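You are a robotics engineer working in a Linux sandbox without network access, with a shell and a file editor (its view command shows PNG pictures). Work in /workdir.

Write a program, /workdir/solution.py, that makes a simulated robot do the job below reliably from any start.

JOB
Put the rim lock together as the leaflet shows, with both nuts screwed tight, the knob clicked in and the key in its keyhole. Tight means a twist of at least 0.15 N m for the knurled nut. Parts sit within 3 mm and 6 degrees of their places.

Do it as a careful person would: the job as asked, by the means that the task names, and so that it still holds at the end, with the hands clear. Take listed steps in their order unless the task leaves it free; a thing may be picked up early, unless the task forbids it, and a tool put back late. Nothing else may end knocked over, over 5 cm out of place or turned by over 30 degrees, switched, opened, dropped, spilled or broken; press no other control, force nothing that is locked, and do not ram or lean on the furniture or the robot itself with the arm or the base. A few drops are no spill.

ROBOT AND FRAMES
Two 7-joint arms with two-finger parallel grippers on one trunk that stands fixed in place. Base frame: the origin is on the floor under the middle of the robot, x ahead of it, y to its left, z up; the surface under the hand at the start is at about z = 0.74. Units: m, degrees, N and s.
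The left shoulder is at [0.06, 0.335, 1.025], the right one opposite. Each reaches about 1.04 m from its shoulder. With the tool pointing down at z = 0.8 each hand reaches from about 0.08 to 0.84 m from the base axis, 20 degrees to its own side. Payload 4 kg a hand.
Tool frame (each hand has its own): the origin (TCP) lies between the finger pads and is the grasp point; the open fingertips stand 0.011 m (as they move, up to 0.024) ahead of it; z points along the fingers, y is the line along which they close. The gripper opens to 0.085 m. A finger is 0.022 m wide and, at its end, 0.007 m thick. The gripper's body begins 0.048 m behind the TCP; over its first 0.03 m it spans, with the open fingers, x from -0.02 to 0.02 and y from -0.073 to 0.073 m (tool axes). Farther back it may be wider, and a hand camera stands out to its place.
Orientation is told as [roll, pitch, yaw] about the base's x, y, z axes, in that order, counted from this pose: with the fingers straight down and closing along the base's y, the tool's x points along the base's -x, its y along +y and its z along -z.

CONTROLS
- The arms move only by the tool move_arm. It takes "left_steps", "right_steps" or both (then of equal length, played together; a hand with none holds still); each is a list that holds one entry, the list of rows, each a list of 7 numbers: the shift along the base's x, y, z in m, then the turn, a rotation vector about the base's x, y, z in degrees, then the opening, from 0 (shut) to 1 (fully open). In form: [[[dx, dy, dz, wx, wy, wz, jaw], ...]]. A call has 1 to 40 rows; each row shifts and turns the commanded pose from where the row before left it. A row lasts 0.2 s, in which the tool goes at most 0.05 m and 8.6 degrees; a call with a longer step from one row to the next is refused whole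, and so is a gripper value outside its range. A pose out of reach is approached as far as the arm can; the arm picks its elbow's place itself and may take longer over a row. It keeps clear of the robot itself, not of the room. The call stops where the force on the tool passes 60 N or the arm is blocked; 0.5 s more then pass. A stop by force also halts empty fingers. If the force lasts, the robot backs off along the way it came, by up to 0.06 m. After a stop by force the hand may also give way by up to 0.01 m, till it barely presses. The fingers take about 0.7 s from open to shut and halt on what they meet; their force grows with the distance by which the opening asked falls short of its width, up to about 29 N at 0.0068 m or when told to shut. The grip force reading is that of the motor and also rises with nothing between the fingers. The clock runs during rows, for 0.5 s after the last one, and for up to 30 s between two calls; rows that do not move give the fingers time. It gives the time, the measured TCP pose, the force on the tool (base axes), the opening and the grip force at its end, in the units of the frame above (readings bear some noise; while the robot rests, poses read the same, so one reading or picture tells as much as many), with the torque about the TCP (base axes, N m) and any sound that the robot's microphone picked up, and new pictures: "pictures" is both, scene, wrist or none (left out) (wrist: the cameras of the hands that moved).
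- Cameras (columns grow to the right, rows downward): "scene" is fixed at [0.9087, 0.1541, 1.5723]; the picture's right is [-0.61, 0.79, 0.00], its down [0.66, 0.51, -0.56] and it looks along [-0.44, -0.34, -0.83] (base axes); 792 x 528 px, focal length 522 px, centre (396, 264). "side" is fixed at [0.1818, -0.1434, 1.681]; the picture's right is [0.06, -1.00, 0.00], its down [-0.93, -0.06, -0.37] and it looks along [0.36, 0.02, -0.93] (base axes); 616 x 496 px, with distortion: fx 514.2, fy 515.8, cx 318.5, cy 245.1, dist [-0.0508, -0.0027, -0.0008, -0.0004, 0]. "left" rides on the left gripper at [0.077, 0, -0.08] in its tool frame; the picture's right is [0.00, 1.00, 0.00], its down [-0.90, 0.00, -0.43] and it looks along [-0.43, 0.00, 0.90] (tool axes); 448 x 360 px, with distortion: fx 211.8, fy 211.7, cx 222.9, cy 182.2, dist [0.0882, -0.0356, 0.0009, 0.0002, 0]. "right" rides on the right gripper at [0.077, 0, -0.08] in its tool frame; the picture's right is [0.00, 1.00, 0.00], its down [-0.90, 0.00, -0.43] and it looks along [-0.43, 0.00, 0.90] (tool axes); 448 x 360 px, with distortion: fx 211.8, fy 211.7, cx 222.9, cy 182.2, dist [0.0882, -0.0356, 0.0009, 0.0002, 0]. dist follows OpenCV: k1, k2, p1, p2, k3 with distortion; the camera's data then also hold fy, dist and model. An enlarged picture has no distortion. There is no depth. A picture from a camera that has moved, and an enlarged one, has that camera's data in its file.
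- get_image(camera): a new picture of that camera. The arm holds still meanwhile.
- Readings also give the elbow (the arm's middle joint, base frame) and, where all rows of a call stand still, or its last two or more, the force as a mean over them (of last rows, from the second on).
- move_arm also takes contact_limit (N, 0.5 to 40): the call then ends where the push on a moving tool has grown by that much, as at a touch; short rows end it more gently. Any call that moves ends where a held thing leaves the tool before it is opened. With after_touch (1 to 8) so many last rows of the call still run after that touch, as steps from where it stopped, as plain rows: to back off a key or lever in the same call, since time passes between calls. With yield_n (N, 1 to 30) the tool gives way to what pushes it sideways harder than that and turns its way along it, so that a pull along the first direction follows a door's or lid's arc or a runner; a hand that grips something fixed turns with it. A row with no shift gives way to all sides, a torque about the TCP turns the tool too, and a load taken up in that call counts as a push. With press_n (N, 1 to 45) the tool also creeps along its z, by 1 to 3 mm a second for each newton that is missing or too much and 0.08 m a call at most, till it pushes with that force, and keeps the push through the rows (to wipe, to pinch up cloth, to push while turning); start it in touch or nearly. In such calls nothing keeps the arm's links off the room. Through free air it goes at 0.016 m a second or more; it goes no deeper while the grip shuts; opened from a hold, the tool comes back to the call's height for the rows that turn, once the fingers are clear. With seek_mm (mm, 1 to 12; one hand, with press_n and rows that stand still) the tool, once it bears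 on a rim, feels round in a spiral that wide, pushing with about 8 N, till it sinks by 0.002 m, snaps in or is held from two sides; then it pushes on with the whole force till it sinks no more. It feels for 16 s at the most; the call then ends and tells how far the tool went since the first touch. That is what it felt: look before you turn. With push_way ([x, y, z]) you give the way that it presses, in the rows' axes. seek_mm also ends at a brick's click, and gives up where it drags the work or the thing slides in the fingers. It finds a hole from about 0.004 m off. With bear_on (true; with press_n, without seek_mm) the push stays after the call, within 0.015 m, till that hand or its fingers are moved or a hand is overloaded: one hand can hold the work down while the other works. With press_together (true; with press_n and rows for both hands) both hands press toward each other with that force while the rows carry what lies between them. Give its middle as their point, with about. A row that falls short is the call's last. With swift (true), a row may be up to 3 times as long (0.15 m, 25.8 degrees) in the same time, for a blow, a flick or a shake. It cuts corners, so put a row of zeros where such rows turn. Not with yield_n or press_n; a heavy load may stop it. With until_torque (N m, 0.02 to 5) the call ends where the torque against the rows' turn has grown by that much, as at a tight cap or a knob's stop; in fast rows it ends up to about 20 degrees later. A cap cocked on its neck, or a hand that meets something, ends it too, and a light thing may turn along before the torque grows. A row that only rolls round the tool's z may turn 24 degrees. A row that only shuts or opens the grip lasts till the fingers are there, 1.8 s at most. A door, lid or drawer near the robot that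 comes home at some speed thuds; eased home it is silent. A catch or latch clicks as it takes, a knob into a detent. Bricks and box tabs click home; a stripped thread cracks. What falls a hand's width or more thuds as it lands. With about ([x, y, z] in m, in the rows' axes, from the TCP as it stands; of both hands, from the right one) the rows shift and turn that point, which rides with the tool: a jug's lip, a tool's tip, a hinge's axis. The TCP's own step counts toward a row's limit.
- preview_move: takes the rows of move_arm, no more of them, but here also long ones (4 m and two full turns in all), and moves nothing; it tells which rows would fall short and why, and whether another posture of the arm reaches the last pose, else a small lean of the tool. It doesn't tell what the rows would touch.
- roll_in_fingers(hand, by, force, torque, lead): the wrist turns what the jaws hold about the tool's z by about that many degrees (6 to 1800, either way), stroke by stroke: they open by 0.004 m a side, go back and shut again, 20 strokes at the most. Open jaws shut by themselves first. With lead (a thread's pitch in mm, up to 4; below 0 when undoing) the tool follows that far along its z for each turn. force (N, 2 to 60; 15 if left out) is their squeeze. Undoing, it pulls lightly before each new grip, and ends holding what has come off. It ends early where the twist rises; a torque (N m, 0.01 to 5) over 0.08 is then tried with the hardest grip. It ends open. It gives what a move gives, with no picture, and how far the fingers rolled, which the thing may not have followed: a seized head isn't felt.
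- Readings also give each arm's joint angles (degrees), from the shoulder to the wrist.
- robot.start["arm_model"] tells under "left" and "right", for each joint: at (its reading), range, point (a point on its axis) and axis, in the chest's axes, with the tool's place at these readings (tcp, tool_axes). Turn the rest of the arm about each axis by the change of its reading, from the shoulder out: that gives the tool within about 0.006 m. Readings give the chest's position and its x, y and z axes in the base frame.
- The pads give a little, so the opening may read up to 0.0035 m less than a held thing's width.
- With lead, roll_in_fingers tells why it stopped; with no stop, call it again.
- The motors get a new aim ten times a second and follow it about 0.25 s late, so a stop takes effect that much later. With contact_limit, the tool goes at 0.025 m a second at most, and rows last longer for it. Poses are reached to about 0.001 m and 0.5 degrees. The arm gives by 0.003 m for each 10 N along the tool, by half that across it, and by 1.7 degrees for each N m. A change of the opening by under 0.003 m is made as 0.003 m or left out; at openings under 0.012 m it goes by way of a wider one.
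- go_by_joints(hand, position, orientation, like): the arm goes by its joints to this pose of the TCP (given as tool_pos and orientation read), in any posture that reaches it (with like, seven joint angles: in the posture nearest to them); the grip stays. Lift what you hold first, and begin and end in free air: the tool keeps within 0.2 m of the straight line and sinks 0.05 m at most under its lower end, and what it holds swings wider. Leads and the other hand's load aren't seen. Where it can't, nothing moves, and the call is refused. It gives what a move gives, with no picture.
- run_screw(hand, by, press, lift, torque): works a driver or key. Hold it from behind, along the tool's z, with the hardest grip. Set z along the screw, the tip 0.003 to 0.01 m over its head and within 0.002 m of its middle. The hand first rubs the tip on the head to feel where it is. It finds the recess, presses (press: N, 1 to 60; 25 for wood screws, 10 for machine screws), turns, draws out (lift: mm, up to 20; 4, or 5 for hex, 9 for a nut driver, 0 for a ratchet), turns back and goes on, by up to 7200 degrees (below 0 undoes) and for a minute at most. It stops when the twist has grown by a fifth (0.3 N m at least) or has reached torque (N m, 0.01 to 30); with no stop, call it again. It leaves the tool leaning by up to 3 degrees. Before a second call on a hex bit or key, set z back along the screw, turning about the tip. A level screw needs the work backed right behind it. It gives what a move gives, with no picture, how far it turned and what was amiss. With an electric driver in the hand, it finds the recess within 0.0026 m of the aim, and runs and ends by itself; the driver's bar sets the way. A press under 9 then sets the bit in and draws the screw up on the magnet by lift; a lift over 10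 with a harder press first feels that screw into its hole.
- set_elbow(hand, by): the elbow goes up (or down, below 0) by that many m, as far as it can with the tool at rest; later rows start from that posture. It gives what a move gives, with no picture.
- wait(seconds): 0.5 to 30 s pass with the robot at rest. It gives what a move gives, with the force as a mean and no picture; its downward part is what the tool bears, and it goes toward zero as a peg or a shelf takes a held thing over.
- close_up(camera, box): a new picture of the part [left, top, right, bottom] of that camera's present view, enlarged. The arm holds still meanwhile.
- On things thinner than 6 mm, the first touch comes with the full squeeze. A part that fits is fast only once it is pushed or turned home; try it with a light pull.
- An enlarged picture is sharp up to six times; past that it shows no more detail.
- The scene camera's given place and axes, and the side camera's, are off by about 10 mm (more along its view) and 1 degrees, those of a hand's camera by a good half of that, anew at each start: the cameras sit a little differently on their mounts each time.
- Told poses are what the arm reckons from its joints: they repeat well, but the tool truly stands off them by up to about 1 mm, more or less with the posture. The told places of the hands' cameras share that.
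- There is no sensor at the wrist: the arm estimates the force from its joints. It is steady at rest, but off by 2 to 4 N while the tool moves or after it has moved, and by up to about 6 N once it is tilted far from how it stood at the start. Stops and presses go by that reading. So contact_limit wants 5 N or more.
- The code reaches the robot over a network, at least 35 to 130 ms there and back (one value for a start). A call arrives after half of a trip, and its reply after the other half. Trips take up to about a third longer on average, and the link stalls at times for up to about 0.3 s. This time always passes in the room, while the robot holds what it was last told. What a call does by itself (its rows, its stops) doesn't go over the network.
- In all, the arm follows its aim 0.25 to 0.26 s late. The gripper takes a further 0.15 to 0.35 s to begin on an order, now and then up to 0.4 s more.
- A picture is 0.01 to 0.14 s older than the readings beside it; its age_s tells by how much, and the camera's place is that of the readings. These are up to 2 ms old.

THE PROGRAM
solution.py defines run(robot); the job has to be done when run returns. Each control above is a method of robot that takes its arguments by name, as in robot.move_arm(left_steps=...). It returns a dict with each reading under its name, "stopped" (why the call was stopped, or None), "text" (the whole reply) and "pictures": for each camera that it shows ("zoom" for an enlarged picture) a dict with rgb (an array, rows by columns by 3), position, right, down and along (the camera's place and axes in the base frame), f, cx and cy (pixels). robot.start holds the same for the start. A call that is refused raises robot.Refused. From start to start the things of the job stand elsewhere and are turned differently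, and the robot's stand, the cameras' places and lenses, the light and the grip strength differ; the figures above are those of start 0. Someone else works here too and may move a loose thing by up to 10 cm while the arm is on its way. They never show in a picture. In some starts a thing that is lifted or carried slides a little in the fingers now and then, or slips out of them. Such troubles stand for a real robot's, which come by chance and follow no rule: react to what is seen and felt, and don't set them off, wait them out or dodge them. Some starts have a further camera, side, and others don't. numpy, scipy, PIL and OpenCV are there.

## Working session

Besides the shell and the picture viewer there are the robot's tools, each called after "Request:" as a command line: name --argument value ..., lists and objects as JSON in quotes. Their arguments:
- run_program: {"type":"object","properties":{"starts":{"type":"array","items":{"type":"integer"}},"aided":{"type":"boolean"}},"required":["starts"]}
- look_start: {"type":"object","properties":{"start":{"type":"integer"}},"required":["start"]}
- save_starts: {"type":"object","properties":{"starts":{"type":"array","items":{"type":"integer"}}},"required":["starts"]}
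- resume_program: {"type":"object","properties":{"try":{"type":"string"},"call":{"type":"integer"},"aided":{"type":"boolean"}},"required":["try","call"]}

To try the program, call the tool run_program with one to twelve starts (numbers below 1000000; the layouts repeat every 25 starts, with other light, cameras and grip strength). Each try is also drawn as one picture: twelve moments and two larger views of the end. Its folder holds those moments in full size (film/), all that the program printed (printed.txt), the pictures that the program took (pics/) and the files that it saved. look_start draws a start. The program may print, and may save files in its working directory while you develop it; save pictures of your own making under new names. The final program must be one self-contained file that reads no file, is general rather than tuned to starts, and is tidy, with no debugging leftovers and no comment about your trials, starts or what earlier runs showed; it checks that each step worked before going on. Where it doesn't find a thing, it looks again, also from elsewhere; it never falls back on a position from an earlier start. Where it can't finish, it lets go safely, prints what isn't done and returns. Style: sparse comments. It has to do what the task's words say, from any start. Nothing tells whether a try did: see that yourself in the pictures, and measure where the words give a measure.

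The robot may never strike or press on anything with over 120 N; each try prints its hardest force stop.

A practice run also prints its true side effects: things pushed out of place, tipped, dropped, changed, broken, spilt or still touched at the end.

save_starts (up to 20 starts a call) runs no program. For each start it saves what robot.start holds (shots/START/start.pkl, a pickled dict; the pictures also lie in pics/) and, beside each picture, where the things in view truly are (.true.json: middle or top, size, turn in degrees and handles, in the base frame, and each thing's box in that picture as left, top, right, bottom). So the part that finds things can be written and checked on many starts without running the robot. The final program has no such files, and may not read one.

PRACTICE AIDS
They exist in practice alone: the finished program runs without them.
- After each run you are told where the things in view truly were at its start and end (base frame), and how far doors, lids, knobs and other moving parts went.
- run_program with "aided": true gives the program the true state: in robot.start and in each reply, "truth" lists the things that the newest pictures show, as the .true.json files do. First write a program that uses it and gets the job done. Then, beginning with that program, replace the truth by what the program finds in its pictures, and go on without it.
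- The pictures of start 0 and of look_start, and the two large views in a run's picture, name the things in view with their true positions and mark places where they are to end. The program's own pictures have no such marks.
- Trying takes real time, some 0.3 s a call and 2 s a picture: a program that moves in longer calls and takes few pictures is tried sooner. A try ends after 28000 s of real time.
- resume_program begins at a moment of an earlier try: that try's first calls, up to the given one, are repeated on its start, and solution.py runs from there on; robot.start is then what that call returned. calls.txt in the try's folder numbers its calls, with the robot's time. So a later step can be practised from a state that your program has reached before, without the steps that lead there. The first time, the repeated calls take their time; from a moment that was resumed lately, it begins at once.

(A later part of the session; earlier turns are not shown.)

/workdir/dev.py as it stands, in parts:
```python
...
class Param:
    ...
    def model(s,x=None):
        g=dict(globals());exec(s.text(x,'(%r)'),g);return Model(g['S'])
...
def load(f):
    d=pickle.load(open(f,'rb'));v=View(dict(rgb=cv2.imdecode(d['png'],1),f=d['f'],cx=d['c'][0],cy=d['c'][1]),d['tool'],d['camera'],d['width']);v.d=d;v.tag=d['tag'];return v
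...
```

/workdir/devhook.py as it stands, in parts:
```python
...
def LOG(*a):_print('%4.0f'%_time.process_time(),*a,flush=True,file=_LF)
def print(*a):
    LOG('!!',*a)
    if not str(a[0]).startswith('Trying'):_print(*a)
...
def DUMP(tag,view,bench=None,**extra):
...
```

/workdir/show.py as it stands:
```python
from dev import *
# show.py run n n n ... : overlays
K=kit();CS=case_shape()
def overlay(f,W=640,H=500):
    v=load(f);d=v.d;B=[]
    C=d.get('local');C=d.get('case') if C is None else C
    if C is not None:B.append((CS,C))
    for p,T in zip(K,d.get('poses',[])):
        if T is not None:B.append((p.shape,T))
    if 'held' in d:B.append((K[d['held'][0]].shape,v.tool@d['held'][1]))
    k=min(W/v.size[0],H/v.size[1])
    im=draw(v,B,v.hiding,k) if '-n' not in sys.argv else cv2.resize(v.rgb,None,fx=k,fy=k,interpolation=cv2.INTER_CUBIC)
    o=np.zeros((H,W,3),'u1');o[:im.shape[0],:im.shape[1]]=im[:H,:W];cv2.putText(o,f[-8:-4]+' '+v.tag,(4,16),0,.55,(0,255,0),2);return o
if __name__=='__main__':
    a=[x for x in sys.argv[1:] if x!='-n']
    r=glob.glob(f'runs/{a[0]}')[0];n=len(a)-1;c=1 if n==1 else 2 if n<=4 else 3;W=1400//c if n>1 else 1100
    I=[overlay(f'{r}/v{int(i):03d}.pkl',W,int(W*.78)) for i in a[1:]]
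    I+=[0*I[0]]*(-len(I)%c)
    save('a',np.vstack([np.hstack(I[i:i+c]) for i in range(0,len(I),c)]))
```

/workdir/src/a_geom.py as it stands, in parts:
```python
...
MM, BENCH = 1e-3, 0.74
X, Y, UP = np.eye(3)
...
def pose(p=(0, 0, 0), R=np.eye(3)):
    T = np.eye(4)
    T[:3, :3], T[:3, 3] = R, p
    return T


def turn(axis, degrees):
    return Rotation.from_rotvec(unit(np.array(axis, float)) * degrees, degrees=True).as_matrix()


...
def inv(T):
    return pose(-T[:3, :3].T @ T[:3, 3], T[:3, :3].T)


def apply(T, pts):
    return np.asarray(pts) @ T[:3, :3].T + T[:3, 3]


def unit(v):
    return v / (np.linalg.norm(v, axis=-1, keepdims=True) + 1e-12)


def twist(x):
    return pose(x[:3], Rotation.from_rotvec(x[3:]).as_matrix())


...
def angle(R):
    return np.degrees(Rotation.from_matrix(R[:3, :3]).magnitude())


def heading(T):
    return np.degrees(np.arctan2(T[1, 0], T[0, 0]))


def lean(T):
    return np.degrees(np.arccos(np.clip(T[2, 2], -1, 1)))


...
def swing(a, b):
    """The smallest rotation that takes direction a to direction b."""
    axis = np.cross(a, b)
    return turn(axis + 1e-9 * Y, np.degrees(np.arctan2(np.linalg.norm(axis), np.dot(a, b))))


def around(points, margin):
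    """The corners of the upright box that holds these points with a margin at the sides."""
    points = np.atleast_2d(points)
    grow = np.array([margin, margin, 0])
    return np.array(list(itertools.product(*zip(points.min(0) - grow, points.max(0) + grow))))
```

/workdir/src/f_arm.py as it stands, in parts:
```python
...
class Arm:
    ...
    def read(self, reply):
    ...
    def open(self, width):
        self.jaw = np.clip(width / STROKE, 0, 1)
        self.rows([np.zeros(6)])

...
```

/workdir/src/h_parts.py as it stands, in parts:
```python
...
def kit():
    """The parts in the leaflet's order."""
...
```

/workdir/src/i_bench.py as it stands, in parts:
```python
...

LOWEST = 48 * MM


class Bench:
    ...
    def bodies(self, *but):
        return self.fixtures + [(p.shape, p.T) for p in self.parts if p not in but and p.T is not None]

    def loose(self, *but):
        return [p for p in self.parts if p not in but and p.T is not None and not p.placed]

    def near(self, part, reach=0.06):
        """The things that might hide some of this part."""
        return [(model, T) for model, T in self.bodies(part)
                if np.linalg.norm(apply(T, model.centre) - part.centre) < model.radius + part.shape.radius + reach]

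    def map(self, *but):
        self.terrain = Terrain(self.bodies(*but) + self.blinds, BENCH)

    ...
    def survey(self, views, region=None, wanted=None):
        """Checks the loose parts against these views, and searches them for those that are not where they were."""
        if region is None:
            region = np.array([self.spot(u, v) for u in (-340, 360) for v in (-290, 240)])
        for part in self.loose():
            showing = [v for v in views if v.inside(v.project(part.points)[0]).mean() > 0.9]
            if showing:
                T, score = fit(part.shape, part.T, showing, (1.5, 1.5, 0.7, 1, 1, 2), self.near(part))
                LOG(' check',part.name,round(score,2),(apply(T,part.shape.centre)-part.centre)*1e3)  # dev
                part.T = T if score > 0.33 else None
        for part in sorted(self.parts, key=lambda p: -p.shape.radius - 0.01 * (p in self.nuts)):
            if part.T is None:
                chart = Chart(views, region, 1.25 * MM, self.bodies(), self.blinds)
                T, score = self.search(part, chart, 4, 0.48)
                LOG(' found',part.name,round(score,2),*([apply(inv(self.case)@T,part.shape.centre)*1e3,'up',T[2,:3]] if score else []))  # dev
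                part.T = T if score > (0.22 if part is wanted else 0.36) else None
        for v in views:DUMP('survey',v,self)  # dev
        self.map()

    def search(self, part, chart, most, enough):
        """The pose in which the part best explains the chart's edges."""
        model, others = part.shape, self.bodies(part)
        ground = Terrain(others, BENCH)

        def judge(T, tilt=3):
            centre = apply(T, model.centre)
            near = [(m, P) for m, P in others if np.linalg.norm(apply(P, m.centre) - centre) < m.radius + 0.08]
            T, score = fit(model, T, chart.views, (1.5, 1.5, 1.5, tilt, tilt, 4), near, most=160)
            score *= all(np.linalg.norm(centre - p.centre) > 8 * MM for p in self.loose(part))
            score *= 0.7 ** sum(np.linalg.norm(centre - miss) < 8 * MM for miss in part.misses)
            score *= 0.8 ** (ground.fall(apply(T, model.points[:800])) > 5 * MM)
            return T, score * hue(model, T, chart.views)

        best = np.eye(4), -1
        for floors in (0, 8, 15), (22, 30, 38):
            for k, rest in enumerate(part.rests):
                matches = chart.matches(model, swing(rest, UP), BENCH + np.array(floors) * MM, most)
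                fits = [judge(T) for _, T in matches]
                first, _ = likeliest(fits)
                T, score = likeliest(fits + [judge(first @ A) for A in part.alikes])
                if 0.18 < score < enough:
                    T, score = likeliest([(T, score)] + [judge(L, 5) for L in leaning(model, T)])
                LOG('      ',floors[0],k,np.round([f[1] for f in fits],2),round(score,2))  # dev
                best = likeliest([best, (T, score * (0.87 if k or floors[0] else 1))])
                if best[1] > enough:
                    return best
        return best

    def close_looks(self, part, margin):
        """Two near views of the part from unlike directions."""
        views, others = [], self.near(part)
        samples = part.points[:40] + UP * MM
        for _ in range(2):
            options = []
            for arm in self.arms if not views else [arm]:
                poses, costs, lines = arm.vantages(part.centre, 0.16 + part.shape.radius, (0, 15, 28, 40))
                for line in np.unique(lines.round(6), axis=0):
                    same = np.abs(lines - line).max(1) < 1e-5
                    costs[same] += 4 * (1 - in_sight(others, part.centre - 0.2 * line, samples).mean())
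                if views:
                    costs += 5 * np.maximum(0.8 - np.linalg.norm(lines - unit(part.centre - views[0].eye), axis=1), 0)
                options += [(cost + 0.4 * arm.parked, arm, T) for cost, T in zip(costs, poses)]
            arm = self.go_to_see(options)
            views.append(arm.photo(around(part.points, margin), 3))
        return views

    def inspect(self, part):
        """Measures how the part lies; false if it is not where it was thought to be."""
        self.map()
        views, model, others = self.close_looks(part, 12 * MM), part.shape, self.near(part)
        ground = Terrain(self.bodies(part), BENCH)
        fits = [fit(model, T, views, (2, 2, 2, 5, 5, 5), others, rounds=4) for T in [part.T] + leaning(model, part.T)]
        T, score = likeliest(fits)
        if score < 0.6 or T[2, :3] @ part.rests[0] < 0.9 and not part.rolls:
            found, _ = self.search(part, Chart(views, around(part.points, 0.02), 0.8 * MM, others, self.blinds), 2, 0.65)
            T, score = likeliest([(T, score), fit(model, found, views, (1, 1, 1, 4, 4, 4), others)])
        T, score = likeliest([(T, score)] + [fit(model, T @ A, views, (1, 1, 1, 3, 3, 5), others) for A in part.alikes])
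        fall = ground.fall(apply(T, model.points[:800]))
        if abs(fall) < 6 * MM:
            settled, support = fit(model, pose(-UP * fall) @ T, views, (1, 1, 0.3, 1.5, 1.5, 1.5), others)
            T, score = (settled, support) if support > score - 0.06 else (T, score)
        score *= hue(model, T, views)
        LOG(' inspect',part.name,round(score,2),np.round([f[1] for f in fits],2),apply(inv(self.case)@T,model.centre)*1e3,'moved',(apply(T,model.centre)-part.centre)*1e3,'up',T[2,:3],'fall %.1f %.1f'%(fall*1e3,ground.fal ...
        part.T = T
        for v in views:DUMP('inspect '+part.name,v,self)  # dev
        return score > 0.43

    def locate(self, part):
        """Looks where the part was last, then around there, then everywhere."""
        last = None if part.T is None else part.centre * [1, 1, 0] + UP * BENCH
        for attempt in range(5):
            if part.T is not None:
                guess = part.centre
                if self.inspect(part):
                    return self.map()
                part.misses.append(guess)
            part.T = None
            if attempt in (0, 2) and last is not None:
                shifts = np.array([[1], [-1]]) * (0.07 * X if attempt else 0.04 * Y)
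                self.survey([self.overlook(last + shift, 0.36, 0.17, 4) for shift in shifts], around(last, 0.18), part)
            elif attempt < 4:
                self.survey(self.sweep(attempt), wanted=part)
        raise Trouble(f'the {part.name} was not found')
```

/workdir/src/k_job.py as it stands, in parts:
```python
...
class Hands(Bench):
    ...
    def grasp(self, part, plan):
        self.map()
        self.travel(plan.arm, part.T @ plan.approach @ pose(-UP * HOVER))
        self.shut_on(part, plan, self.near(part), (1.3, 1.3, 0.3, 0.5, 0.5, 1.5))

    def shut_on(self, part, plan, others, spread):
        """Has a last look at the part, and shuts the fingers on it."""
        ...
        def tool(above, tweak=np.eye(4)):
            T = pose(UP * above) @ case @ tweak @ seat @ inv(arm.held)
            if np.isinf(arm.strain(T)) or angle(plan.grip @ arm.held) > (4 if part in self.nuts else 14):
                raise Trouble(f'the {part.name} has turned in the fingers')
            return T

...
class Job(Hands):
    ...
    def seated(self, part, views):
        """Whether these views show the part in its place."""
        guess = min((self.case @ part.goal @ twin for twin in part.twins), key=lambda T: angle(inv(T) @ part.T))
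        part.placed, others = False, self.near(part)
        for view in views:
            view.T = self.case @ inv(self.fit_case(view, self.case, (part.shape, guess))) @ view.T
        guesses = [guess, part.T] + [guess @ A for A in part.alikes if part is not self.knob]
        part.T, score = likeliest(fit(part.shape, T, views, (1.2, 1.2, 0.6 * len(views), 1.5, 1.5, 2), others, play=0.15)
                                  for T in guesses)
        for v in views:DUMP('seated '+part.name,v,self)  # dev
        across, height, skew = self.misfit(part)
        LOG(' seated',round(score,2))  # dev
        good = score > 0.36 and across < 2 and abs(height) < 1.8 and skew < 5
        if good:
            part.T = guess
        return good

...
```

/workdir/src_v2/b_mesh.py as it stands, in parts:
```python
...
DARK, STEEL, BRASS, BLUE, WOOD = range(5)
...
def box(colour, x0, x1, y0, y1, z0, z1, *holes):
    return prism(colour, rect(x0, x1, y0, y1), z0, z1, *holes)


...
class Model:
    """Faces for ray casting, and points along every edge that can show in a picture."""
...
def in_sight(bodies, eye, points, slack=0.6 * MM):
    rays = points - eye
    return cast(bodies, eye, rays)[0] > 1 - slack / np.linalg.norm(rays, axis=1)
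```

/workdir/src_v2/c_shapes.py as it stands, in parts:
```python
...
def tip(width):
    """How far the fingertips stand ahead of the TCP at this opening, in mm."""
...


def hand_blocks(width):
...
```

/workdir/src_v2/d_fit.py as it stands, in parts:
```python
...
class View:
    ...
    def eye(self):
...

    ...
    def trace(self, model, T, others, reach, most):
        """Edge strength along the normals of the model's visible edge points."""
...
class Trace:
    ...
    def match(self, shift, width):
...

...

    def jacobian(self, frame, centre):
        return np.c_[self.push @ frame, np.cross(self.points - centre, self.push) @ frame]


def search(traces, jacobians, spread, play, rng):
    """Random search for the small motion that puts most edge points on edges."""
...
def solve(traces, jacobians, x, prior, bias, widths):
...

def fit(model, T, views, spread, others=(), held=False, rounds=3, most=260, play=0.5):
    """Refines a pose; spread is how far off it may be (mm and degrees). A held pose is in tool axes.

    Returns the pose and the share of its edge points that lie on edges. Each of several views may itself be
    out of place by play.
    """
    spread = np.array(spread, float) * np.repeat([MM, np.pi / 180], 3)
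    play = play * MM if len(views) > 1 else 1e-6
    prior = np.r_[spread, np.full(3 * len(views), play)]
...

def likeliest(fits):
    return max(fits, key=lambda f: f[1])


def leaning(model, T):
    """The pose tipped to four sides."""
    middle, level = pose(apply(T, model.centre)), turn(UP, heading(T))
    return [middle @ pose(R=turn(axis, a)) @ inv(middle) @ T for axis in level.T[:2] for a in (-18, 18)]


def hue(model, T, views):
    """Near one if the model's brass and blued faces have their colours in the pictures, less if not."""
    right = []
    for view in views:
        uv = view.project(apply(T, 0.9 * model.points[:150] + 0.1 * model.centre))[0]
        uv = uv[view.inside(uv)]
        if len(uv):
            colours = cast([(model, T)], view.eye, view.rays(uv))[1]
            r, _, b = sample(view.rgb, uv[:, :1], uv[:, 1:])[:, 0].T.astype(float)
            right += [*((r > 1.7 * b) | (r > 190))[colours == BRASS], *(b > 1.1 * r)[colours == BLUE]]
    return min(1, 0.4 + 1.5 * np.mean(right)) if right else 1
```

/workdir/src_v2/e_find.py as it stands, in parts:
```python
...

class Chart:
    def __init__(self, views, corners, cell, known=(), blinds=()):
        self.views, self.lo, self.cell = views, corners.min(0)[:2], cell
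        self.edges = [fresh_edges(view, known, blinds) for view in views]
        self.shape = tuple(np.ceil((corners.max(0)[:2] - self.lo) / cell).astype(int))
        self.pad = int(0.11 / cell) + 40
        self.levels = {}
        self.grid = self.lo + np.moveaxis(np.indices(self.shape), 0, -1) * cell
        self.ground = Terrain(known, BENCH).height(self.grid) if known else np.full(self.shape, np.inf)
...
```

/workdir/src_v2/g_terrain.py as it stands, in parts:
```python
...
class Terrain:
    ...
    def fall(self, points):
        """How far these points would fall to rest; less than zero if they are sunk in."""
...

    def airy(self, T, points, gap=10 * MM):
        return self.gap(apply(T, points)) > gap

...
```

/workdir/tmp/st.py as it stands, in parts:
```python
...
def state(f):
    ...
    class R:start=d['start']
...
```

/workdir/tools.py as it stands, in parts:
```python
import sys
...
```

```bash
cd /workdir; cp -r src src_v3; python3 - <<'E'
import re
def sub(f,a,b,n=1):
    s=open(f).read(); assert s.count(a)>=1,(f,a); open(f,'w').write(s.replace(a,b) if n==0 else s.replace(a,b,n))
f='src/d_fit.py'
s=open(f).read()
i=s.index('def fit(model'); j=s.index('def likeliest')
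s=s[:i]+'''def fit(model, T, views, spread, others=(), pads=None, rounds=3, most=260, play=0.5):
    """Refines a pose; spread is how far off it may be (mm and degrees). Also returns the share of edges found.

    Each of several views may itself be out of place by play. The pose of a held part is in tool axes and its
    spread in those of the pads; how large it looks is not trusted.
    """
    spread = np.array(spread, float) * np.repeat([MM, np.pi / 180], 3)
    play = play * MM if len(views) > 1 else 1e-6
    prior = np.r_[spread, np.tile([play, play, 3 * play if pads is None else 3 * MM], len(views))]
    frames = [np.eye(4) if pads is None else view.tool for view in views]
    sights = [swing(UP, apply(frame @ T, model.centre) - view.eye) for frame, view in zip(frames, views)]
    total, score, rng = np.zeros(len(prior)), 0, np.random.default_rng(0)
    for i in range(rounds):
        reach = 2.5 * (spread[:3].max() + model.radius * spread[3:].max() / 2) / (1 + 2 * i) + play
        pivot = pose(apply(T, model.centre)) if pads is None else pads
        traces, jacobians = [], []
        for view, frame, sight, own in zip(views, frames, sights, np.arange(6, len(prior)).reshape(-1, 3)):
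            frame = pose(sight @ total[own]) @ frame
            t = view.trace(model, frame @ T, others, reach, most)
            if t:
                J = np.zeros((len(t.points), len(prior)))
                J[:, :6], J[:, own] = t.jacobian(frame @ pivot), t.push @ sight
                traces.append(t)
                jacobians.append(J)
        if not traces:
            return T, 0
        x = np.zeros(len(prior))
        if i < rounds - 1:
            x[:6] = search(traces, [J[:, :6] for J in jacobians], spread / (1 + 3 * i), play * (i == 0), rng)
        x = solve(traces, jacobians, x, prior, total, (2.5, 1.8, 1.3, 1.3))
        total += x
        T = pivot @ twist(x[:6]) @ inv(pivot) @ T
        score = np.average([t.score(J @ x) for t, J in zip(traces, jacobians)], weights=[len(J) for J in jacobians])
    return T, score


'''+s[j:]
s=s.replace('''    def jacobian(self, frame, centre):
        return np.c_[self.push @ frame, np.cross(self.points - centre, self.push) @ frame]''','''    def jacobian(self, pivot):
        return np.c_[self.push @ pivot[:3, :3], np.cross(self.points - pivot[:3, 3], self.push) @ pivot[:3, :3]]''')
open(f,'w').write(s)
E
export OMP_NUM_THREADS=1 OPENBLAS_NUM_THREADS=1
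cat > tmp/t1.py <<'E'
from dev import *
import re
K=kit()
# held views of run 020: refit from the pose before measure (found minus logged change)
L=open('runs/020_start4/log.txt').read().split('\n')
for i,l in enumerate(L):
    m=re.search(r'\[v(\d+) held',l)
    if not m:continue
    h=next(x for x in L[i-1:i-4:-1] if ' held ' in x)
    a=[float(x) for x in re.findall(r'-?\d+\.\d*|-?\d+',h)]
    v=load(f'runs/020_start4/v{m.group(1)}.pkl');k,found=v.d['held'];P=K[k];model=P.shape
    c=apply(found,model.centre);R=Rotation.from_rotvec(a[5:8],degrees=True).as_matrix()
    T0=pose(c-np.array(a[2:5])*MM)@pose(R=R.T)@pose(-c)@found
    t=min([t for t in v.d['truth'] if t['name']==P.name],key=lambda t:np.linalg.norm(apply(v.tool,c)-t['centre']))
    err=lambda T:(apply(v.tool@T,model.centre)-t['centre'])@v.tool[:3,:3]*1e3
    down=unit(-v.tool[2,:3]*[1,0,1]);pads=pose(UP*(tip(v.width)-4)*MM,np.c_[np.cross(Y,down),Y,down])
    s=f'{m.group(1)} {P.name[:8]:8} prior {err(T0).round(1)} old {err(found).round(1)}'
    for sp in (0.6,0.3,0.4,0.6,1.5,0.8),(0.7,0.5,2.5,2,6,3),(1.5,1,6,4,16,6):
        T,sc=fit(model,T0,[v],sp,pads=pads,rounds=4,most=400)
        s+=f' | {sc:.2f} {err(T).round(1)} {angle(inv(T0)@T):.1f}'
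    print(s)
E
./py tmp/t1.py
```

```text
010 latch sp prior [-0.2 -0.5 -0.1] old [-3.2 -0.1  3.7] | 0.52 [-0.6 -0.1 -0.1] 0.3 | 0.51 [ 0.5 -0.2  1.2] 1.0 | 0.55 [ 0.4  0.1 -0.6] 2.5
011 latch sp prior [-4.7  0.1  2.6] old [ 2.2  0.  -0.8] | 0.28 [-5.5  0.1  2.3] 0.3 | 0.36 [-2.6  0.1  3.2] 11.3 | 0.58 [-0.3 -0.5  2.5] 27.3
012 latch sp prior [ 2.6  0.1 -1.8] old [ 2.4 -0.4 -1.8] | 0.62 [ 2.3 -0.2 -1.8] 1.4 | 0.64 [ 2.4 -0.3 -1.9] 1.8 | 0.62 [ 2.3 -0.3 -2. ] 2.0
016 latch sp prior [-1.4 -0.7  0.4] old [-0.2 -0.4 -0.2] | 0.58 [-1.5 -0.4  0.3] 0.9 | 0.66 [-1.  -0.5  1. ] 2.6 | 0.66 [-0.8 -0.5  0.7] 2.8
020 latch sp prior [-0.  -0.5  0.2] old [ 0.1 -0.3  0.2] | 0.49 [ 0.1 -0.3  0.2] 0.4 | 0.50 [-0.1 -0.3  0.4] 0.6 | 0.50 [-0.1 -0.3  0.5] 0.8
021 latch sp prior [ 0.1  0.  -0.3] old [ 0.1  0.1 -0.3] | 0.51 [ 0.1  0.2 -0.3] 0.7 | 0.51 [ 0.1  0.2 -0.3] 1.0 | 0.52 [ 0.1  0.2 -0.4] 1.6
029 latch bo prior [-0.2  0.1 -0.6] old [ 0.3  0.  -0.6] | 0.89 [ 0.2  0.  -0.6] 0.3 | 0.84 [0.1 0.  0.7] 0.8 | 0.84 [ 0.   0.1 -1.5] 2.4
031 latch bo prior [-0.2  0.1 -1.8] old [ 0.1  0.4 -0.2] | 0.79 [ 0.2  0.5 -0.4] 2.1 | 0.79 [-0.2  0.4  0.5] 2.7 | 0.79 [-0.1  0.4  0.3] 2.8
035 latch bo prior [ 0.5 -0.2  0.1] old [ 1.3  0.1 -1.9] | 0.51 [ 1.1 -0.2  0.2] 1.3 | 0.57 [ 0.8  0.2 -1.6] 2.1 | 0.56 [ 1.   0.2 -2.3] 2.6
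036 latch bo prior [ 1.2  0.  -2.1] old [ 1.2  0.  -2.1] | 0.59 [ 1.   0.  -2.2] 0.2 | 0.60 [ 1.3  0.  -2.5] 0.1 | 0.60 [ 1.3  0.  -2.6] 0.1
037 latch bo prior [ 1.4  0.2 -2.4] old [ 1.4  0.2 -2.4] | 0.60 [ 1.3  0.2 -2.4] 0.2 | 0.59 [ 1.4  0.2 -2.8] 0.3 | 0.59 [ 1.5  0.2 -2.8] 0.3
038 latch bo prior [ 1.  -0.1 -2.7] old [ 1.  -0.1 -2.7] | 0.60 [ 0.9 -0.1 -2.9] 0.7 | 0.60 [ 1.1 -0.1 -3.4] 1.0 | 0.60 [ 1.1 -0.1 -3.5] 1.1
039 latch bo prior [ 1.1 -0.  -2.8] old [ 1.  -0.  -2.8] | 0.59 [ 0.9 -0.  -2.9] 0.4 | 0.59 [ 1.1  0.  -3.3] 0.6 | 0.59 [ 1.2  0.  -3.4] 0.6
049 follower prior [-0.8 -0.4  0.2] old [ 0.4 -0.2 -1.6] | 0.62 [-0.8 -0.2  0.1] 0.7 | 0.62 [-0.7 -0.2  0. ] 0.8 | 0.62 [-0.5 -0.2 -0.3] 0.8
051 follower prior [ 0.7  0.3 -1.4] old [ 1.1  0.4 -1.2] | 0.78 [ 1.   0.4 -1.2] 0.7 | 0.78 [ 0.7  0.4 -0.7] 1.1 | 0.78 [ 0.6  0.4 -0.6] 1.1
055 follower prior [ 0.2 -0.3 -0.8] old [ 0.5 -0.1 -0.8] | 0.82 [ 0.4 -0.2 -0.7] 0.3 | 0.82 [ 0.3 -0.1 -0.5] 0.4 | 0.82 [ 0.2 -0.2 -0.5] 0.3
056 follower prior [ 0.5 -0.2 -0.4] old [ 0.6 -0.1 -0.4] | 0.81 [ 0.5 -0.1 -0.4] 0.4 | 0.82 [ 0.5 -0.1 -0.3] 0.5 | 0.82 [ 0.5 -0.1 -0.4] 0.5
061 dead bol prior [-0.2 -0.1 -0.3] old [ 0.4  0.1 -0.2] | 0.78 [ 0.4  0.1 -0.1] 1.1 | 0.77 [-0.1  0.2  0.6] 1.2 | 0.78 [0.  0.1 0.4] 1.2
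062 dead bol prior [ 0.2  0.1 -0.4] old [ 0.1  0.2 -0.4] | 0.80 [ 0.2  0.2 -0.4] 0.1 | 0.80 [ 0.2  0.2 -0.4] 0.2 | 0.79 [ 0.1  0.2 -0.3] 0.2
070 brass le prior [-0.3 -0.2  0.5] old [-0.  -0.6  0.5] | 0.81 [-0.1 -0.6  0.6] 0.2 | 0.81 [-0.2 -0.7  0.7] 0.4 | 0.81 [-0.  -0.7  0.5] 0.5
071 brass le prior [-0.2 -0.4  0.3] old [-0.2 -0.4  0.3] | 0.83 [-0.3 -0.4  0.3] 0.3 | 0.83 [-0.2 -0.4  0.2] 0.3 | 0.83 [-0.2 -0.4  0.2] 0.3
079 blued le prior [-0.1 -0.1  0.1] old [ 0.7  0.6 -1.2] | 0.69 [-0.4  0.6 -0.2] 1.2 | 0.71 [-0.   0.6 -0.4] 1.5 | 0.71 [ 0.2  0.6 -0.6] 1.5
080 blued le prior [ 1.2  1.1 -1. ] old [ 1.2  1.1 -0.9] | 0.71 [ 1.3  1.1 -1.1] 2.0 | 0.70 [ 1.1  1.1 -1. ] 2.7 | 0.70 [ 0.9  1.1 -0.8] 2.8
094 lock cov prior [ 3.4 -0.1 -1.2] old [ 0.2  0.6 -0.7] | 0.27 [ 3.6 -0.2 -0.9] 2.1 | 0.72 [ 0.5  0.7 -1.1] 6.9 | 0.72 [ 0.4  0.7 -1. ] 6.9
095 lock cov prior [ 0.5  0.7 -0.2] old [ 0.5  0.7 -0.3] | 0.76 [ 0.4  0.6 -0.2] 0.1 | 0.76 [ 0.5  0.6 -0.2] 0.1 | 0.76 [ 0.5  0.6 -0.2] 0.1
106 knurled  prior [ 0.5  0.2 -0.1] old [ 2.4  0.3 -1.9] | 0.64 [ 0.7  0.3 -0.2] 0.8 | 0.67 [ 1.   0.3 -0.6] 1.5 | 0.68 [ 1.4  0.3 -1. ] 1.7
108 knurled  prior [0.4 0.3 0.5] old [0.2 0.5 0.5] | 0.80 [0.2 0.5 0.5] 0.3 | 0.80 [0.3 0.5 0.3] 0.5 | 0.79 [0.4 0.5 0.2] 0.8
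112 knurled  prior [ 0.6 -0.2 -0.2] old [ 0.2  0.1 -0.2] | 0.80 [ 0.2  0.  -0.3] 0.5 | 0.81 [ 0.5  0.  -0.7] 1.0 | 0.80 [ 0.4  0.  -0.5] 1.0
113 knurled  prior [ 0.6 -0.3 -0.4] old [ 0.5 -0.3 -0.5] | 0.81 [ 0.5 -0.3 -0.5] 0.4 | 0.81 [ 0.6 -0.4 -0.5] 0.8 | 0.81 [ 0.6 -0.4 -0.5] 0.9
121 knurled  prior [-0.2  0.2  0.3] old [-0.5  0.4  0.3] | 0.86 [-0.5  0.3  0.3] 0.7 | 0.87 [-0.3  0.3  0. ] 1.5 | 0.87 [-0.3  0.3  0.1] 2.0
122 knurled  prior [-0.4  0.2 -0.1] old [-0.3  0.2 -0.1] | 0.87 [-0.3  0.2 -0.1] 0.8 | 0.88 [-0.4  0.1 -0. ] 1.5 | 0.89 [-0.3  0.1 -0. ] 1.8
134 door kno prior [-0.6  0.3 -0.8] old [-0.2  0.5 -0.6] | 0.75 [-0.2  0.4 -0.5] 1.1 | 0.81 [-0.4  0.5 -0.3] 4.2 | 0.81 [-0.3  0.5 -0.4] 5.2
135 door kno prior [ 0.5  0.3 -0.5] old [ 0.5  0.3 -0.4] | 0.83 [ 0.5  0.3 -0.4] 0.4 | 0.84 [ 0.5  0.3 -0.4] 1.3 | 0.84 [ 0.5  0.3 -0.4] 1.5
143 door key prior [ 0.2 -0.4  0.6] old [ 1.  -1.1 -0.3] | 0.42 [ 0.5 -0.2  0.8] 0.2 | 0.45 [-0.5 -0.3  1.1] 8.3 | 0.60 [-1.1 -0.2  2. ] 16.8
145 door key prior [-1.4  0.5 -1.8] old [-0.8  0.2 -1.8] | 0.51 [-0.6  0.2 -1.2] 3.3 | 0.46 [ 0.4  0.1 -0.5] 6.0 | 0.00 [-3.8  0.6 -4.7] 7.8
```

```bash
cd /workdir; export OMP_NUM_THREADS=1 OPENBLAS_NUM_THREADS=1; ./py show.py 020_start4 35 10 143 144
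```

```text
(no output)
```

View /workdir/tmp/a.png

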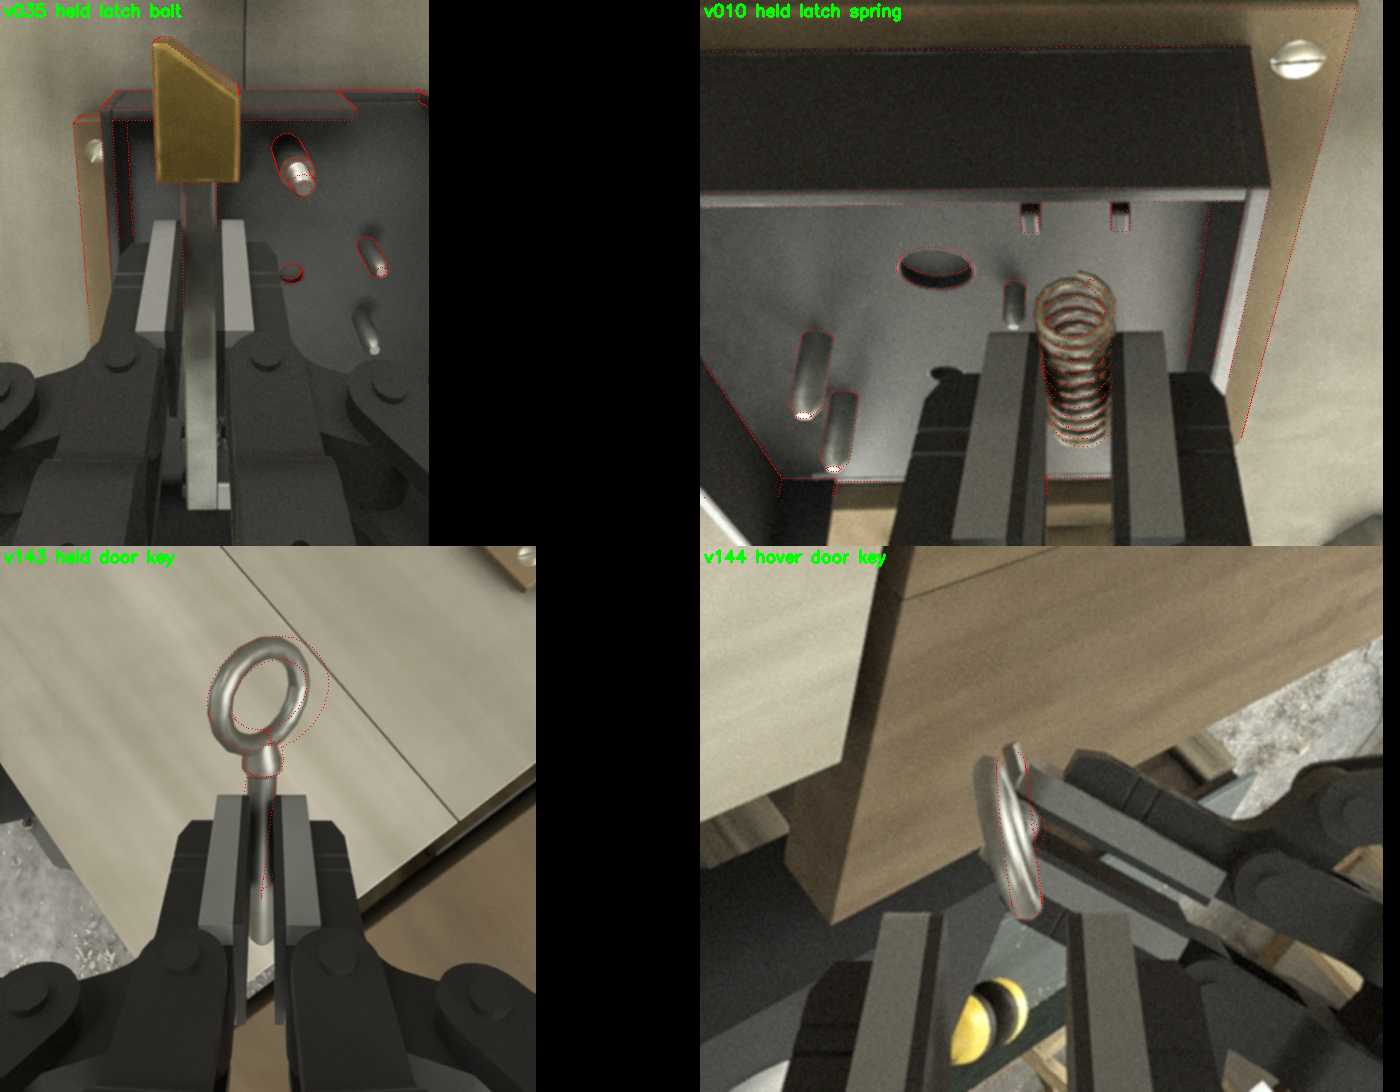

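```bash
cd /workdir; cat > tmp/ed.py <<'E'
def sub(f,a,b):
    f='/workdir/src/'+f;s=open(f).read(); assert s.count(a)==1,(f,s.count(a),a); open(f,'w').write(s.replace(a,b))
def between(f,a,b,new):
    f='/workdir/src/'+f;s=open(f).read(); assert s.count(a)==1,(f,s.count(a),a); i=s.index(a); j=s.index(b,i) if b else len(s); open(f,'w').write(s[:i]+new+s[j:])
E
python3 - <<'E'
exec(open('/workdir/tmp/ed.py').read())
between('c_shapes.py','''@functools.cache
def hand_shape''',None,'''@functools.cache
def hand_shape(width):
    """What the hand hides; one can see between the fingers' links."""
    fingers, links, _ = hand_blocks(width)
    sides = [(x0, x1, *ys, z0, z1) for x0, x1, y0, y1, z0, z1 in links[:2]
             for ys in ((y0, -width / 2 - 1), (width / 2 + 1, y1))]
    return Model([box(DARK, *(np.array(b) + [-1, 1, -.3, .3, 0, 1])) for b in fingers + sides + links[2:]], spacing=50)


''')
E
export OMP_NUM_THREADS=1 OPENBLAS_NUM_THREADS=1; ./py tmp/t1.py | grep -E 'latch|key|dead'
```

```text
010 latch sp prior [-0.2 -0.5 -0.1] old [-3.2 -0.1  3.7] | 0.52 [-0.6 -0.1 -0.1] 0.3 | 0.51 [ 0.5 -0.2  1.2] 1.0 | 0.55 [ 0.4  0.1 -0.6] 2.5
011 latch sp prior [-4.7  0.1  2.6] old [ 2.2  0.  -0.8] | 0.28 [-5.5  0.1  2.3] 0.3 | 0.36 [-2.6  0.1  3.2] 11.3 | 0.58 [-0.3 -0.5  2.5] 27.3
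012 latch sp prior [ 2.6  0.1 -1.8] old [ 2.4 -0.4 -1.8] | 0.62 [ 2.3 -0.2 -1.8] 1.4 | 0.64 [ 2.4 -0.3 -1.9] 1.8 | 0.62 [ 2.3 -0.3 -2. ] 2.0
016 latch sp prior [-1.4 -0.7  0.4] old [-0.2 -0.4 -0.2] | 0.58 [-1.5 -0.4  0.3] 0.9 | 0.66 [-1.  -0.5  1. ] 2.6 | 0.66 [-0.8 -0.5  0.7] 2.8
020 latch sp prior [-0.  -0.5  0.2] old [ 0.1 -0.3  0.2] | 0.48 [ 0.2 -0.3  0.3] 0.4 | 0.50 [-0.1 -0.3  0.5] 0.6 | 0.48 [-0.  -0.3  0.5] 0.9
021 latch sp prior [ 0.1  0.  -0.3] old [ 0.1  0.1 -0.3] | 0.50 [ 0.1  0.1 -0.3] 0.3 | 0.50 [ 0.1  0.1 -0.4] 0.5 | 0.50 [ 0.2  0.2 -0.4] 0.9
029 latch bo prior [-0.2  0.1 -0.6] old [ 0.3  0.  -0.6] | 0.85 [ 0.2  0.1 -0.5] 0.3 | 0.85 [-0.1  0.1 -0. ] 0.4 | 0.71 [-0.   0.1 -2.4] 2.1
031 latch bo prior [-0.2  0.1 -1.8] old [ 0.1  0.4 -0.2] | 0.76 [ 0.   0.5 -0.3] 2.4 | 0.76 [-0.2  0.4  0.4] 2.9 | 0.83 [0.1 0.3 2.9] 1.7
035 latch bo prior [ 0.5 -0.2  0.1] old [ 1.3  0.1 -1.9] | 0.58 [ 0.2  0.1 -0.4] 1.4 | 0.54 [ 0.8  0.2 -1.6] 1.6 | 0.59 [ 1.1  0.2 -2. ] 2.2
036 latch bo prior [ 1.2  0.  -2.1] old [ 1.2  0.  -2.1] | 0.63 [ 1.1  0.1 -2.1] 0.2 | 0.63 [ 1.3  0.1 -2.4] 0.2 | 0.63 [ 1.3  0.1 -2.4] 0.2
037 latch bo prior [ 1.4  0.2 -2.4] old [ 1.4  0.2 -2.4] | 0.62 [ 1.3  0.3 -2.5] 0.3 | 0.62 [ 1.4  0.3 -2.7] 0.4 | 0.62 [ 1.5  0.3 -2.8] 0.4
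038 latch bo prior [ 1.  -0.1 -2.7] old [ 1.  -0.1 -2.7] | 0.64 [ 0.8 -0.  -2.9] 0.7 | 0.64 [ 1.1 -0.  -3.4] 1.0 | 0.63 [ 1.2 -0.  -3.5] 1.0
039 latch bo prior [ 1.1 -0.  -2.8] old [ 1.  -0.  -2.8] | 0.63 [ 0.9  0.1 -2.9] 0.5 | 0.63 [ 1.1  0.1 -3.4] 0.7 | 0.63 [ 1.2  0.1 -3.4] 0.7
061 dead bol prior [-0.2 -0.1 -0.3] old [ 0.4  0.1 -0.2] | 0.73 [ 0.1  0.2 -0.2] 0.5 | 0.72 [-0.1  0.2  0.1] 0.5 | 0.73 [ 0.   0.2 -0. ] 0.5
062 dead bol prior [ 0.2  0.1 -0.4] old [ 0.1  0.2 -0.4] | 0.76 [-0.1  0.2 -0.5] 0.6 | 0.76 [ 0.1  0.2 -0.8] 0.6 | 0.76 [ 0.1  0.2 -0.7] 0.6
143 door key prior [ 0.2 -0.4  0.6] old [ 1.  -1.1 -0.3] | 0.45 [ 0.3 -0.3  0.8] 1.1 | 0.45 [ 0.3 -0.2  0.8] 1.3 | 0.44 [-1.4  0.2  3.1] 8.3
145 door key prior [-1.4  0.5 -1.8] old [-0.8  0.2 -1.8] | 0.51 [-0.8  0.2 -1.3] 2.4 | 0.52 [ 0.4  0.2 -0.5] 6.0 | 0.53 [-1.1  0.3 -0.3] 3.5
```

```bash
cd /workdir; python3 - <<'E'
exec(open('/workdir/tmp/ed.py').read())
between('d_fit.py','def leaning(','def hue(','''def apart(model, A, B):
    """The most that any corner of the model differs between two poses."""
    return np.linalg.norm(apply(A, model.corners) - apply(B, model.corners), axis=1).max()


def leaning(model, T):
    """The pose tipped to four sides."""
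    middle, level = pose(apply(T, model.centre)), turn(UP, heading(T))
    return [middle @ pose(R=turn(axis, a)) @ inv(middle) @ T for axis in level.T[:2] for a in (-18, 18)]


''')
sub('e_find.py','''class Chart:''','''@functools.cache
def attitudes(model):
    """Upward directions that between them come near every way in which the model may be propped."""
    ups = unit(np.random.default_rng(0).standard_normal((3000, 3)))
    ups = ups[np.ptp(model.corners @ ups.T, axis=0) < 0.082]
    marks, chosen = ups * np.maximum(model.hi - model.centre, 0.02), []
    while len(ups):
        chosen.append(ups[0])
        keep = np.linalg.norm(marks - marks[0], axis=1) > 7.5 * MM
        ups, marks = ups[keep], marks[keep]
    return chosen


class Chart:''')
between('i_bench.py','    def search(self, part','    def close_looks','''    def judge(self, part, T, views, spread=(1.5, 1.5, 1.5, 3, 3, 4), **options):
        """Fits the part; the score is less where it would hang in the air, be sunk in, or have the wrong colour."""
        model = part.shape
        others = self.near(part, T)
        T, score = fit(model, T, views, spread, others, **options)
        centre, points = apply(T, model.centre), apply(T, model.points[:200])
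        raised = points[:80] + UP * 3.5 * MM
        sunk = 1 - np.mean(in_sight(others, centre + 2 * UP, raised) & (raised[:, 2] > BENCH))
        score *= all(np.linalg.norm(centre - p.centre) > 8 * MM for p in self.loose(part))
        score *= 0.8 ** (self.terrain.fall(points) > 5 * MM) * max(1 - 1.5 * sunk, 0.4)
        return T, score * hue(model, T, views)

    def search(self, part, chart, most, enough):
        """The pose, at or near one of its rests, in which the part best explains the chart's edges."""
        def judge(T):
            T, score = self.judge(part, T, chart.views, most=160)
            centre = apply(T, part.shape.centre)
            return T, score * 0.7 ** sum(np.linalg.norm(centre - miss) < 8 * MM for miss in part.misses)

        best = np.eye(4), -1
        for floors in FLOORS[:3], FLOORS[3:]:
            for k, rest in enumerate(part.rests):
                fits = [judge(T) for _, T in chart.matches(part.shape, swing(rest, UP), floors, most)]
                first, _ = likeliest(fits)
                T, score = likeliest(fits + [judge(first @ A) for A in part.alikes])
                if 0.15 < score < enough:
                    tipped = [self.terrain.rest(part.shape, L) for L in leaning(part.shape, T)]
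                    T, score = likeliest([(T, score), *map(judge, tipped)])
                LOG('      ',round((floors[0]-BENCH)*1e3),k,np.round([f[1] for f in fits],2),round(score,2))  # dev
                best = likeliest([best, (T, score * (0.87 if k or floors[0] > BENCH else 1))])
                if best[1] > enough:
                    return best
        return best

    def ransack(self, part, chart):
        """Searches for the part in every attitude."""
        matches = [chart.matches(part.shape, swing(up, UP), FLOORS, 1, count=80)[0] for up in attitudes(part.shape)]
        matches.sort(key=lambda match: -match[0])
        fits = [self.judge(part, T, chart.views, (2, 2, 3, 7, 7, 5), rounds=4, most=160) for _, T in matches[:24]]
        LOG('       ransack',len(matches),np.round([f[1] for f in fits],2))  # dev
        return likeliest(fits)

''')
between('i_bench.py','    def inspect(self, part','    def locate','''    def identify(self, part, views):
        """The pose of the part in these near views, and how well they bear it out."""
        def better(best, rivals):
            rival = likeliest(rivals, best)
            return rival if rival[1] > best[1] + 0.03 else best

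        def refit(T, spread=(1, 1, 1, 4, 4, 4)):
            return self.judge(part, T, views, spread, rounds=4)

        model, region, others = part.shape, around(part.points, 0.025), self.near(part, part.T)
        best = better(refit(part.T, (2, 2, 2, 5, 5, 5)), [refit(T, (2, 2, 2, 5, 5, 5)) for T in leaning(model, part.T)])
        if best[1] < 0.55 or best[0][2, :3] @ part.rests[0] < 0.9 and not part.rolls:
            found, _ = self.search(part, Chart(views, region, 0.8 * MM, others, self.blinds), 2, 0.65)
            best = better(best, [refit(found)])
        best = better(best, [refit(best[0] @ A) for A in part.alikes])
        if 0.15 < best[1] < 0.5:
            found, _ = self.ransack(part, Chart(views, region, 1.25 * MM, others, self.blinds))
            best = better(best, [refit(found @ A) for A in (np.eye(4), *part.alikes)])
        if abs(self.terrain.fall(apply(best[0], model.points[:800]))) < 6 * MM:
            settled = refit(self.terrain.rest(model, best[0]), (1, 1, 0.3, 1.5, 1.5, 1.5))
            best = settled if settled[1] > best[1] - 0.06 else best
        return best

    def inspect(self, part):
        """Measures how the part lies; false if it is not near where it was thought to be."""
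        for _ in range(2):
            self.map()
            views, guess = self.close_looks(part, 12 * MM), part.centre
            self.map(part)
            part.T, score = self.identify(part, views)
            LOG(' inspect',part.name,round(score,2),apply(inv(self.case),part.centre)*1e3,'moved',(part.centre-guess)*1e3,'up',part.T[2,:3],'fall %.1f'%(self.terrain.fall(part.points)*1e3))  # dev
            for v in views:DUMP('inspect '+part.name,v,self,guess=guess)  # dev
            if score < 0.3 or np.linalg.norm(part.centre - guess) < 12 * MM:
                break
        return score > 0.41

''')
sub('d_fit.py','''def likeliest(fits):
    return max(fits, key=lambda f: f[1])''','''def likeliest(fits, default=None):
    return max(fits, key=lambda f: f[1], default=default)''')
sub('i_bench.py','LOWEST = 48 * MM','LOWEST = 48 * MM\nFLOORS = BENCH + np.array([0, 8, 15, 22, 30, 38]) * MM')
between('i_bench.py','    def near(self','    def map(','''    def near(self, part, T):
        """The things that might hide some of the part in this pose."""
        centre, reach = apply(T, part.shape.centre), part.shape.radius + 0.07
        return [(model, P) for model, P in self.bodies(part)
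                if np.linalg.norm(apply(P, model.centre) - centre) < model.radius + reach]

''')
sub('i_bench.py','(1.5, 1.5, 0.7, 1, 1, 2), self.near(part))','(1.5, 1.5, 0.7, 1, 1, 2), self.near(part, part.T))')
sub('i_bench.py','views, others = [], self.near(part)','views, others = [], self.near(part, part.T)')
sub('i_bench.py','''                chart = Chart(views, region, 1.25''','''                self.map()
                chart = Chart(views, region, 1.25''')
sub('g_terrain.py','''    def airy(''','''    def rest(self, model, T):
        return pose(-UP * self.fall(apply(T, model.points[:800]))) @ T

    def airy(''')
sub('k_job.py','self.shut_on(part, plan, self.near(part),','self.shut_on(part, plan, self.near(part, part.T),')
sub('k_job.py','False, self.near(part)','False, self.near(part, guess)')
E
export OMP_NUM_THREADS=1 OPENBLAS_NUM_THREADS=1
cat > tmp/t2.py <<'E'
from tmp.st import *
import time,os
def redo(run,n,start=None):
    V=[load(f'runs/{run}/v{k:03d}.pkl') for k in (n,n+1)]
    job=state(sorted(glob.glob(f'runs/{run}/s[0-9]*.pkl'))[0]);name=V[0].tag.split(' ',1)[1]
    for p,T in zip(job.parts,V[0].d['poses']):p.T=T
    part=next(p for p in job.parts if p.name==name);job.map(part);t=time.process_time()
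    T,s=job.identify(part,V);c=apply(T,part.shape.centre)
    tr=min([x for x in V[0].d['truth'] or [] if x['name']==name],key=lambda x:np.linalg.norm(c-x['centre']),default=None)
    print('##',run,n,name,round(s,2),apply(inv(job.case),c)*1e3,T[2,:3],tr and ((c-tr['centre'])*1e3,round(lean(T)),tr['tilt']),'%.0fs'%(time.process_time()-t),flush=True)
    return V,part,T
if __name__=='__main__':
    for n in sys.argv[2:]:redo(sys.argv[1],int(n))
E
(./py tmp/t2.py 020_start6 28 32 40 78 > tmp/o1.txt 2>&1 &  ./py tmp/t2.py 020_start4 137 146 150 158 > tmp/o2.txt 2>&1; wait); grep -v -E '^ +[0-9]+ [0-9] \[' tmp/o1.txt tmp/o2.txt -h
```

```text
       ransack 86 [0.45 0.09 0.12 0.23 0.44 0.6  0.29 0.6  0.3  0.6  0.11 0.12 0.25 0.11 0.27 0.24 0.14 0.08 0.21 0.1  0.28 0.19 0.1  0.34]
## 020_start6 28 latch bolt 0.6 [20.634 82.099 26.17 ] [-0.372  0.923 -0.099] (array([ 1.012, -0.706,  0.086]), 96, 94) 55s
       ransack 86 [0.57 0.57 0.32 0.57 0.14 0.17 0.19 0.3  0.34 0.11 0.3  0.11 0.3  0.08 0.28 0.13 0.18 0.27 0.16 0.09 0.15 0.1  0.1  0.11]
## 020_start6 32 latch bolt 0.58 [20.432 81.744 25.716] [-0.364  0.929 -0.074] (array([ 0.657, -0.502, -0.369]), 94, 94) 50s
## 020_start6 40 latch bolt 0.62 [20.518 81.829 25.842] [-0.367  0.927 -0.078] (array([ 0.742, -0.589, -0.242]), 94, 94) 4s
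## 020_start6 78 latch bolt 0.66 [20.842 82.463 25.559] [-0.366  0.929 -0.049] (array([ 1.375, -0.915, -0.525]), 93, 94) 6s
## 020_start4 137 door key 0.54 [193.29   25.953  44.089] [0.089 0.001 0.996] (array([-0.128,  0.029, -0.153]), 5, 4) 5s
       ransack 87 [0.18 0.17 0.51 0.19 0.11 0.22 0.25 0.5  0.23 0.18 0.21 0.19 0.21 0.15 0.19 0.23 0.21 0.18 0.14 0.17 0.22 0.17 0.22 0.14]
## 020_start4 146 door key 0.53 [168.31   26.06   42.699] [-0.942 -0.008  0.335] (array([-0.008,  0.01 ,  0.46 ]), 70, 70) 28s
       ransack 87 [0.46 0.59 0.39 0.19 0.24 0.18 0.61 0.23 0.16 0.2  0.22 0.21 0.57 0.17 0.2  0.36 0.27 0.24 0.18 0.23 0.31 0.24 0.19 0.2 ]
## 020_start4 150 door key 0.62 [168.24   26.295  41.714] [0.942 0.001 0.336] (array([ 0.227,  0.08 , -0.525]), 70, 70) 31s
       ransack 87 [0.3  0.35 0.21 0.16 0.17 0.17 0.19 0.12 0.13 0.3  0.23 0.17 0.32 0.14 0.29 0.24 0.11 0.29 0.2  0.21 0.17 0.25 0.16 0.13]
## 020_start4 158 door key 0.36 [175.808  25.633  66.443] [0.025 0.017 1.   ] (array([-0.448, -7.491, 24.202]), 2, 70) 25s
```

```bash
cd /workdir; export OMP_NUM_THREADS=1 OPENBLAS_NUM_THREADS=1; ./py show.py 020_start4 158 159 -n; grep -E 'inspect follower|found follower|slipped' runs/018_start5/printed.txt | head -20; ls runs/018_start5 | head -8
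```

```text
  54  found follower 0.56 [-57.72  84.33   3.92] up [-0.31 -0.95  0.03]
  72  inspect follower 0.78 [0.47 0.4  0.33 0.55 0.54] [-61.7   84.05   8.3 ] moved [-0.27  3.98  4.38] up [-0.95 -0.31  0.  ] fall 0.9 0.9
       [v035 inspect follower]
       [v036 inspect follower]
  76  inspect follower 0.79 [0.79 0.79 0.8  0.79 0.79] [ -39.   -150.14    7.58] moved [-0.22 -0.56 -0.88] up [-0.95 -0.3  -0.  ] fall 0.4 0.1
       [v039 inspect follower]
       [v040 inspect follower]
Trying again: the follower slipped out of the fingers.
  78  inspect follower 0.84 [0.19 0.16 0.18 0.22 0.15] [ -27.13 -155.16    7.72] moved [ -6.23 -10.7    0.31] up [-0.95 -0.32 -0.  ] fall 1.0 0.3
       [v042 inspect follower]
       [v043 inspect follower]
  84  inspect follower 0.75 [0.75 0.75 0.76 0.76 0.75] [ -18.71 -150.15    7.68] moved [-0.45 -0.33 -0.49] up [-0.95 -0.3  -0.01] fall 0.7 0.1
       [v046 inspect follower]
       [v047 inspect follower]
Trying again: the follower slipped out of the fingers.
  87  inspect follower 0.09 [0.03 0.03 0.03 0.03 0.03] [ -42.34 -229.62   49.3 ] moved [-22.45   9.31  40.38] up [-0.07  0.04  1.  ] fall 38.6 38.6
       [v049 inspect follower]
       [v050 inspect follower]
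  92  found follower 0.5 [ -8.43 -52.55  48.04] up [-0.05 -0.03 -1.  ]
  95  inspect follower 0.39 [0.2  0.13 0.1  0.14 0.16] [-26.77 -65.64  49.4 ] moved [-13.11  18.34   1.36] up [ 0.14  0.3  -0.94] fall -45.5 -45.5
calls.txt
film
film.png
pics
printed.txt
s0121.pkl
s0153.pkl
s0260.pkl
```

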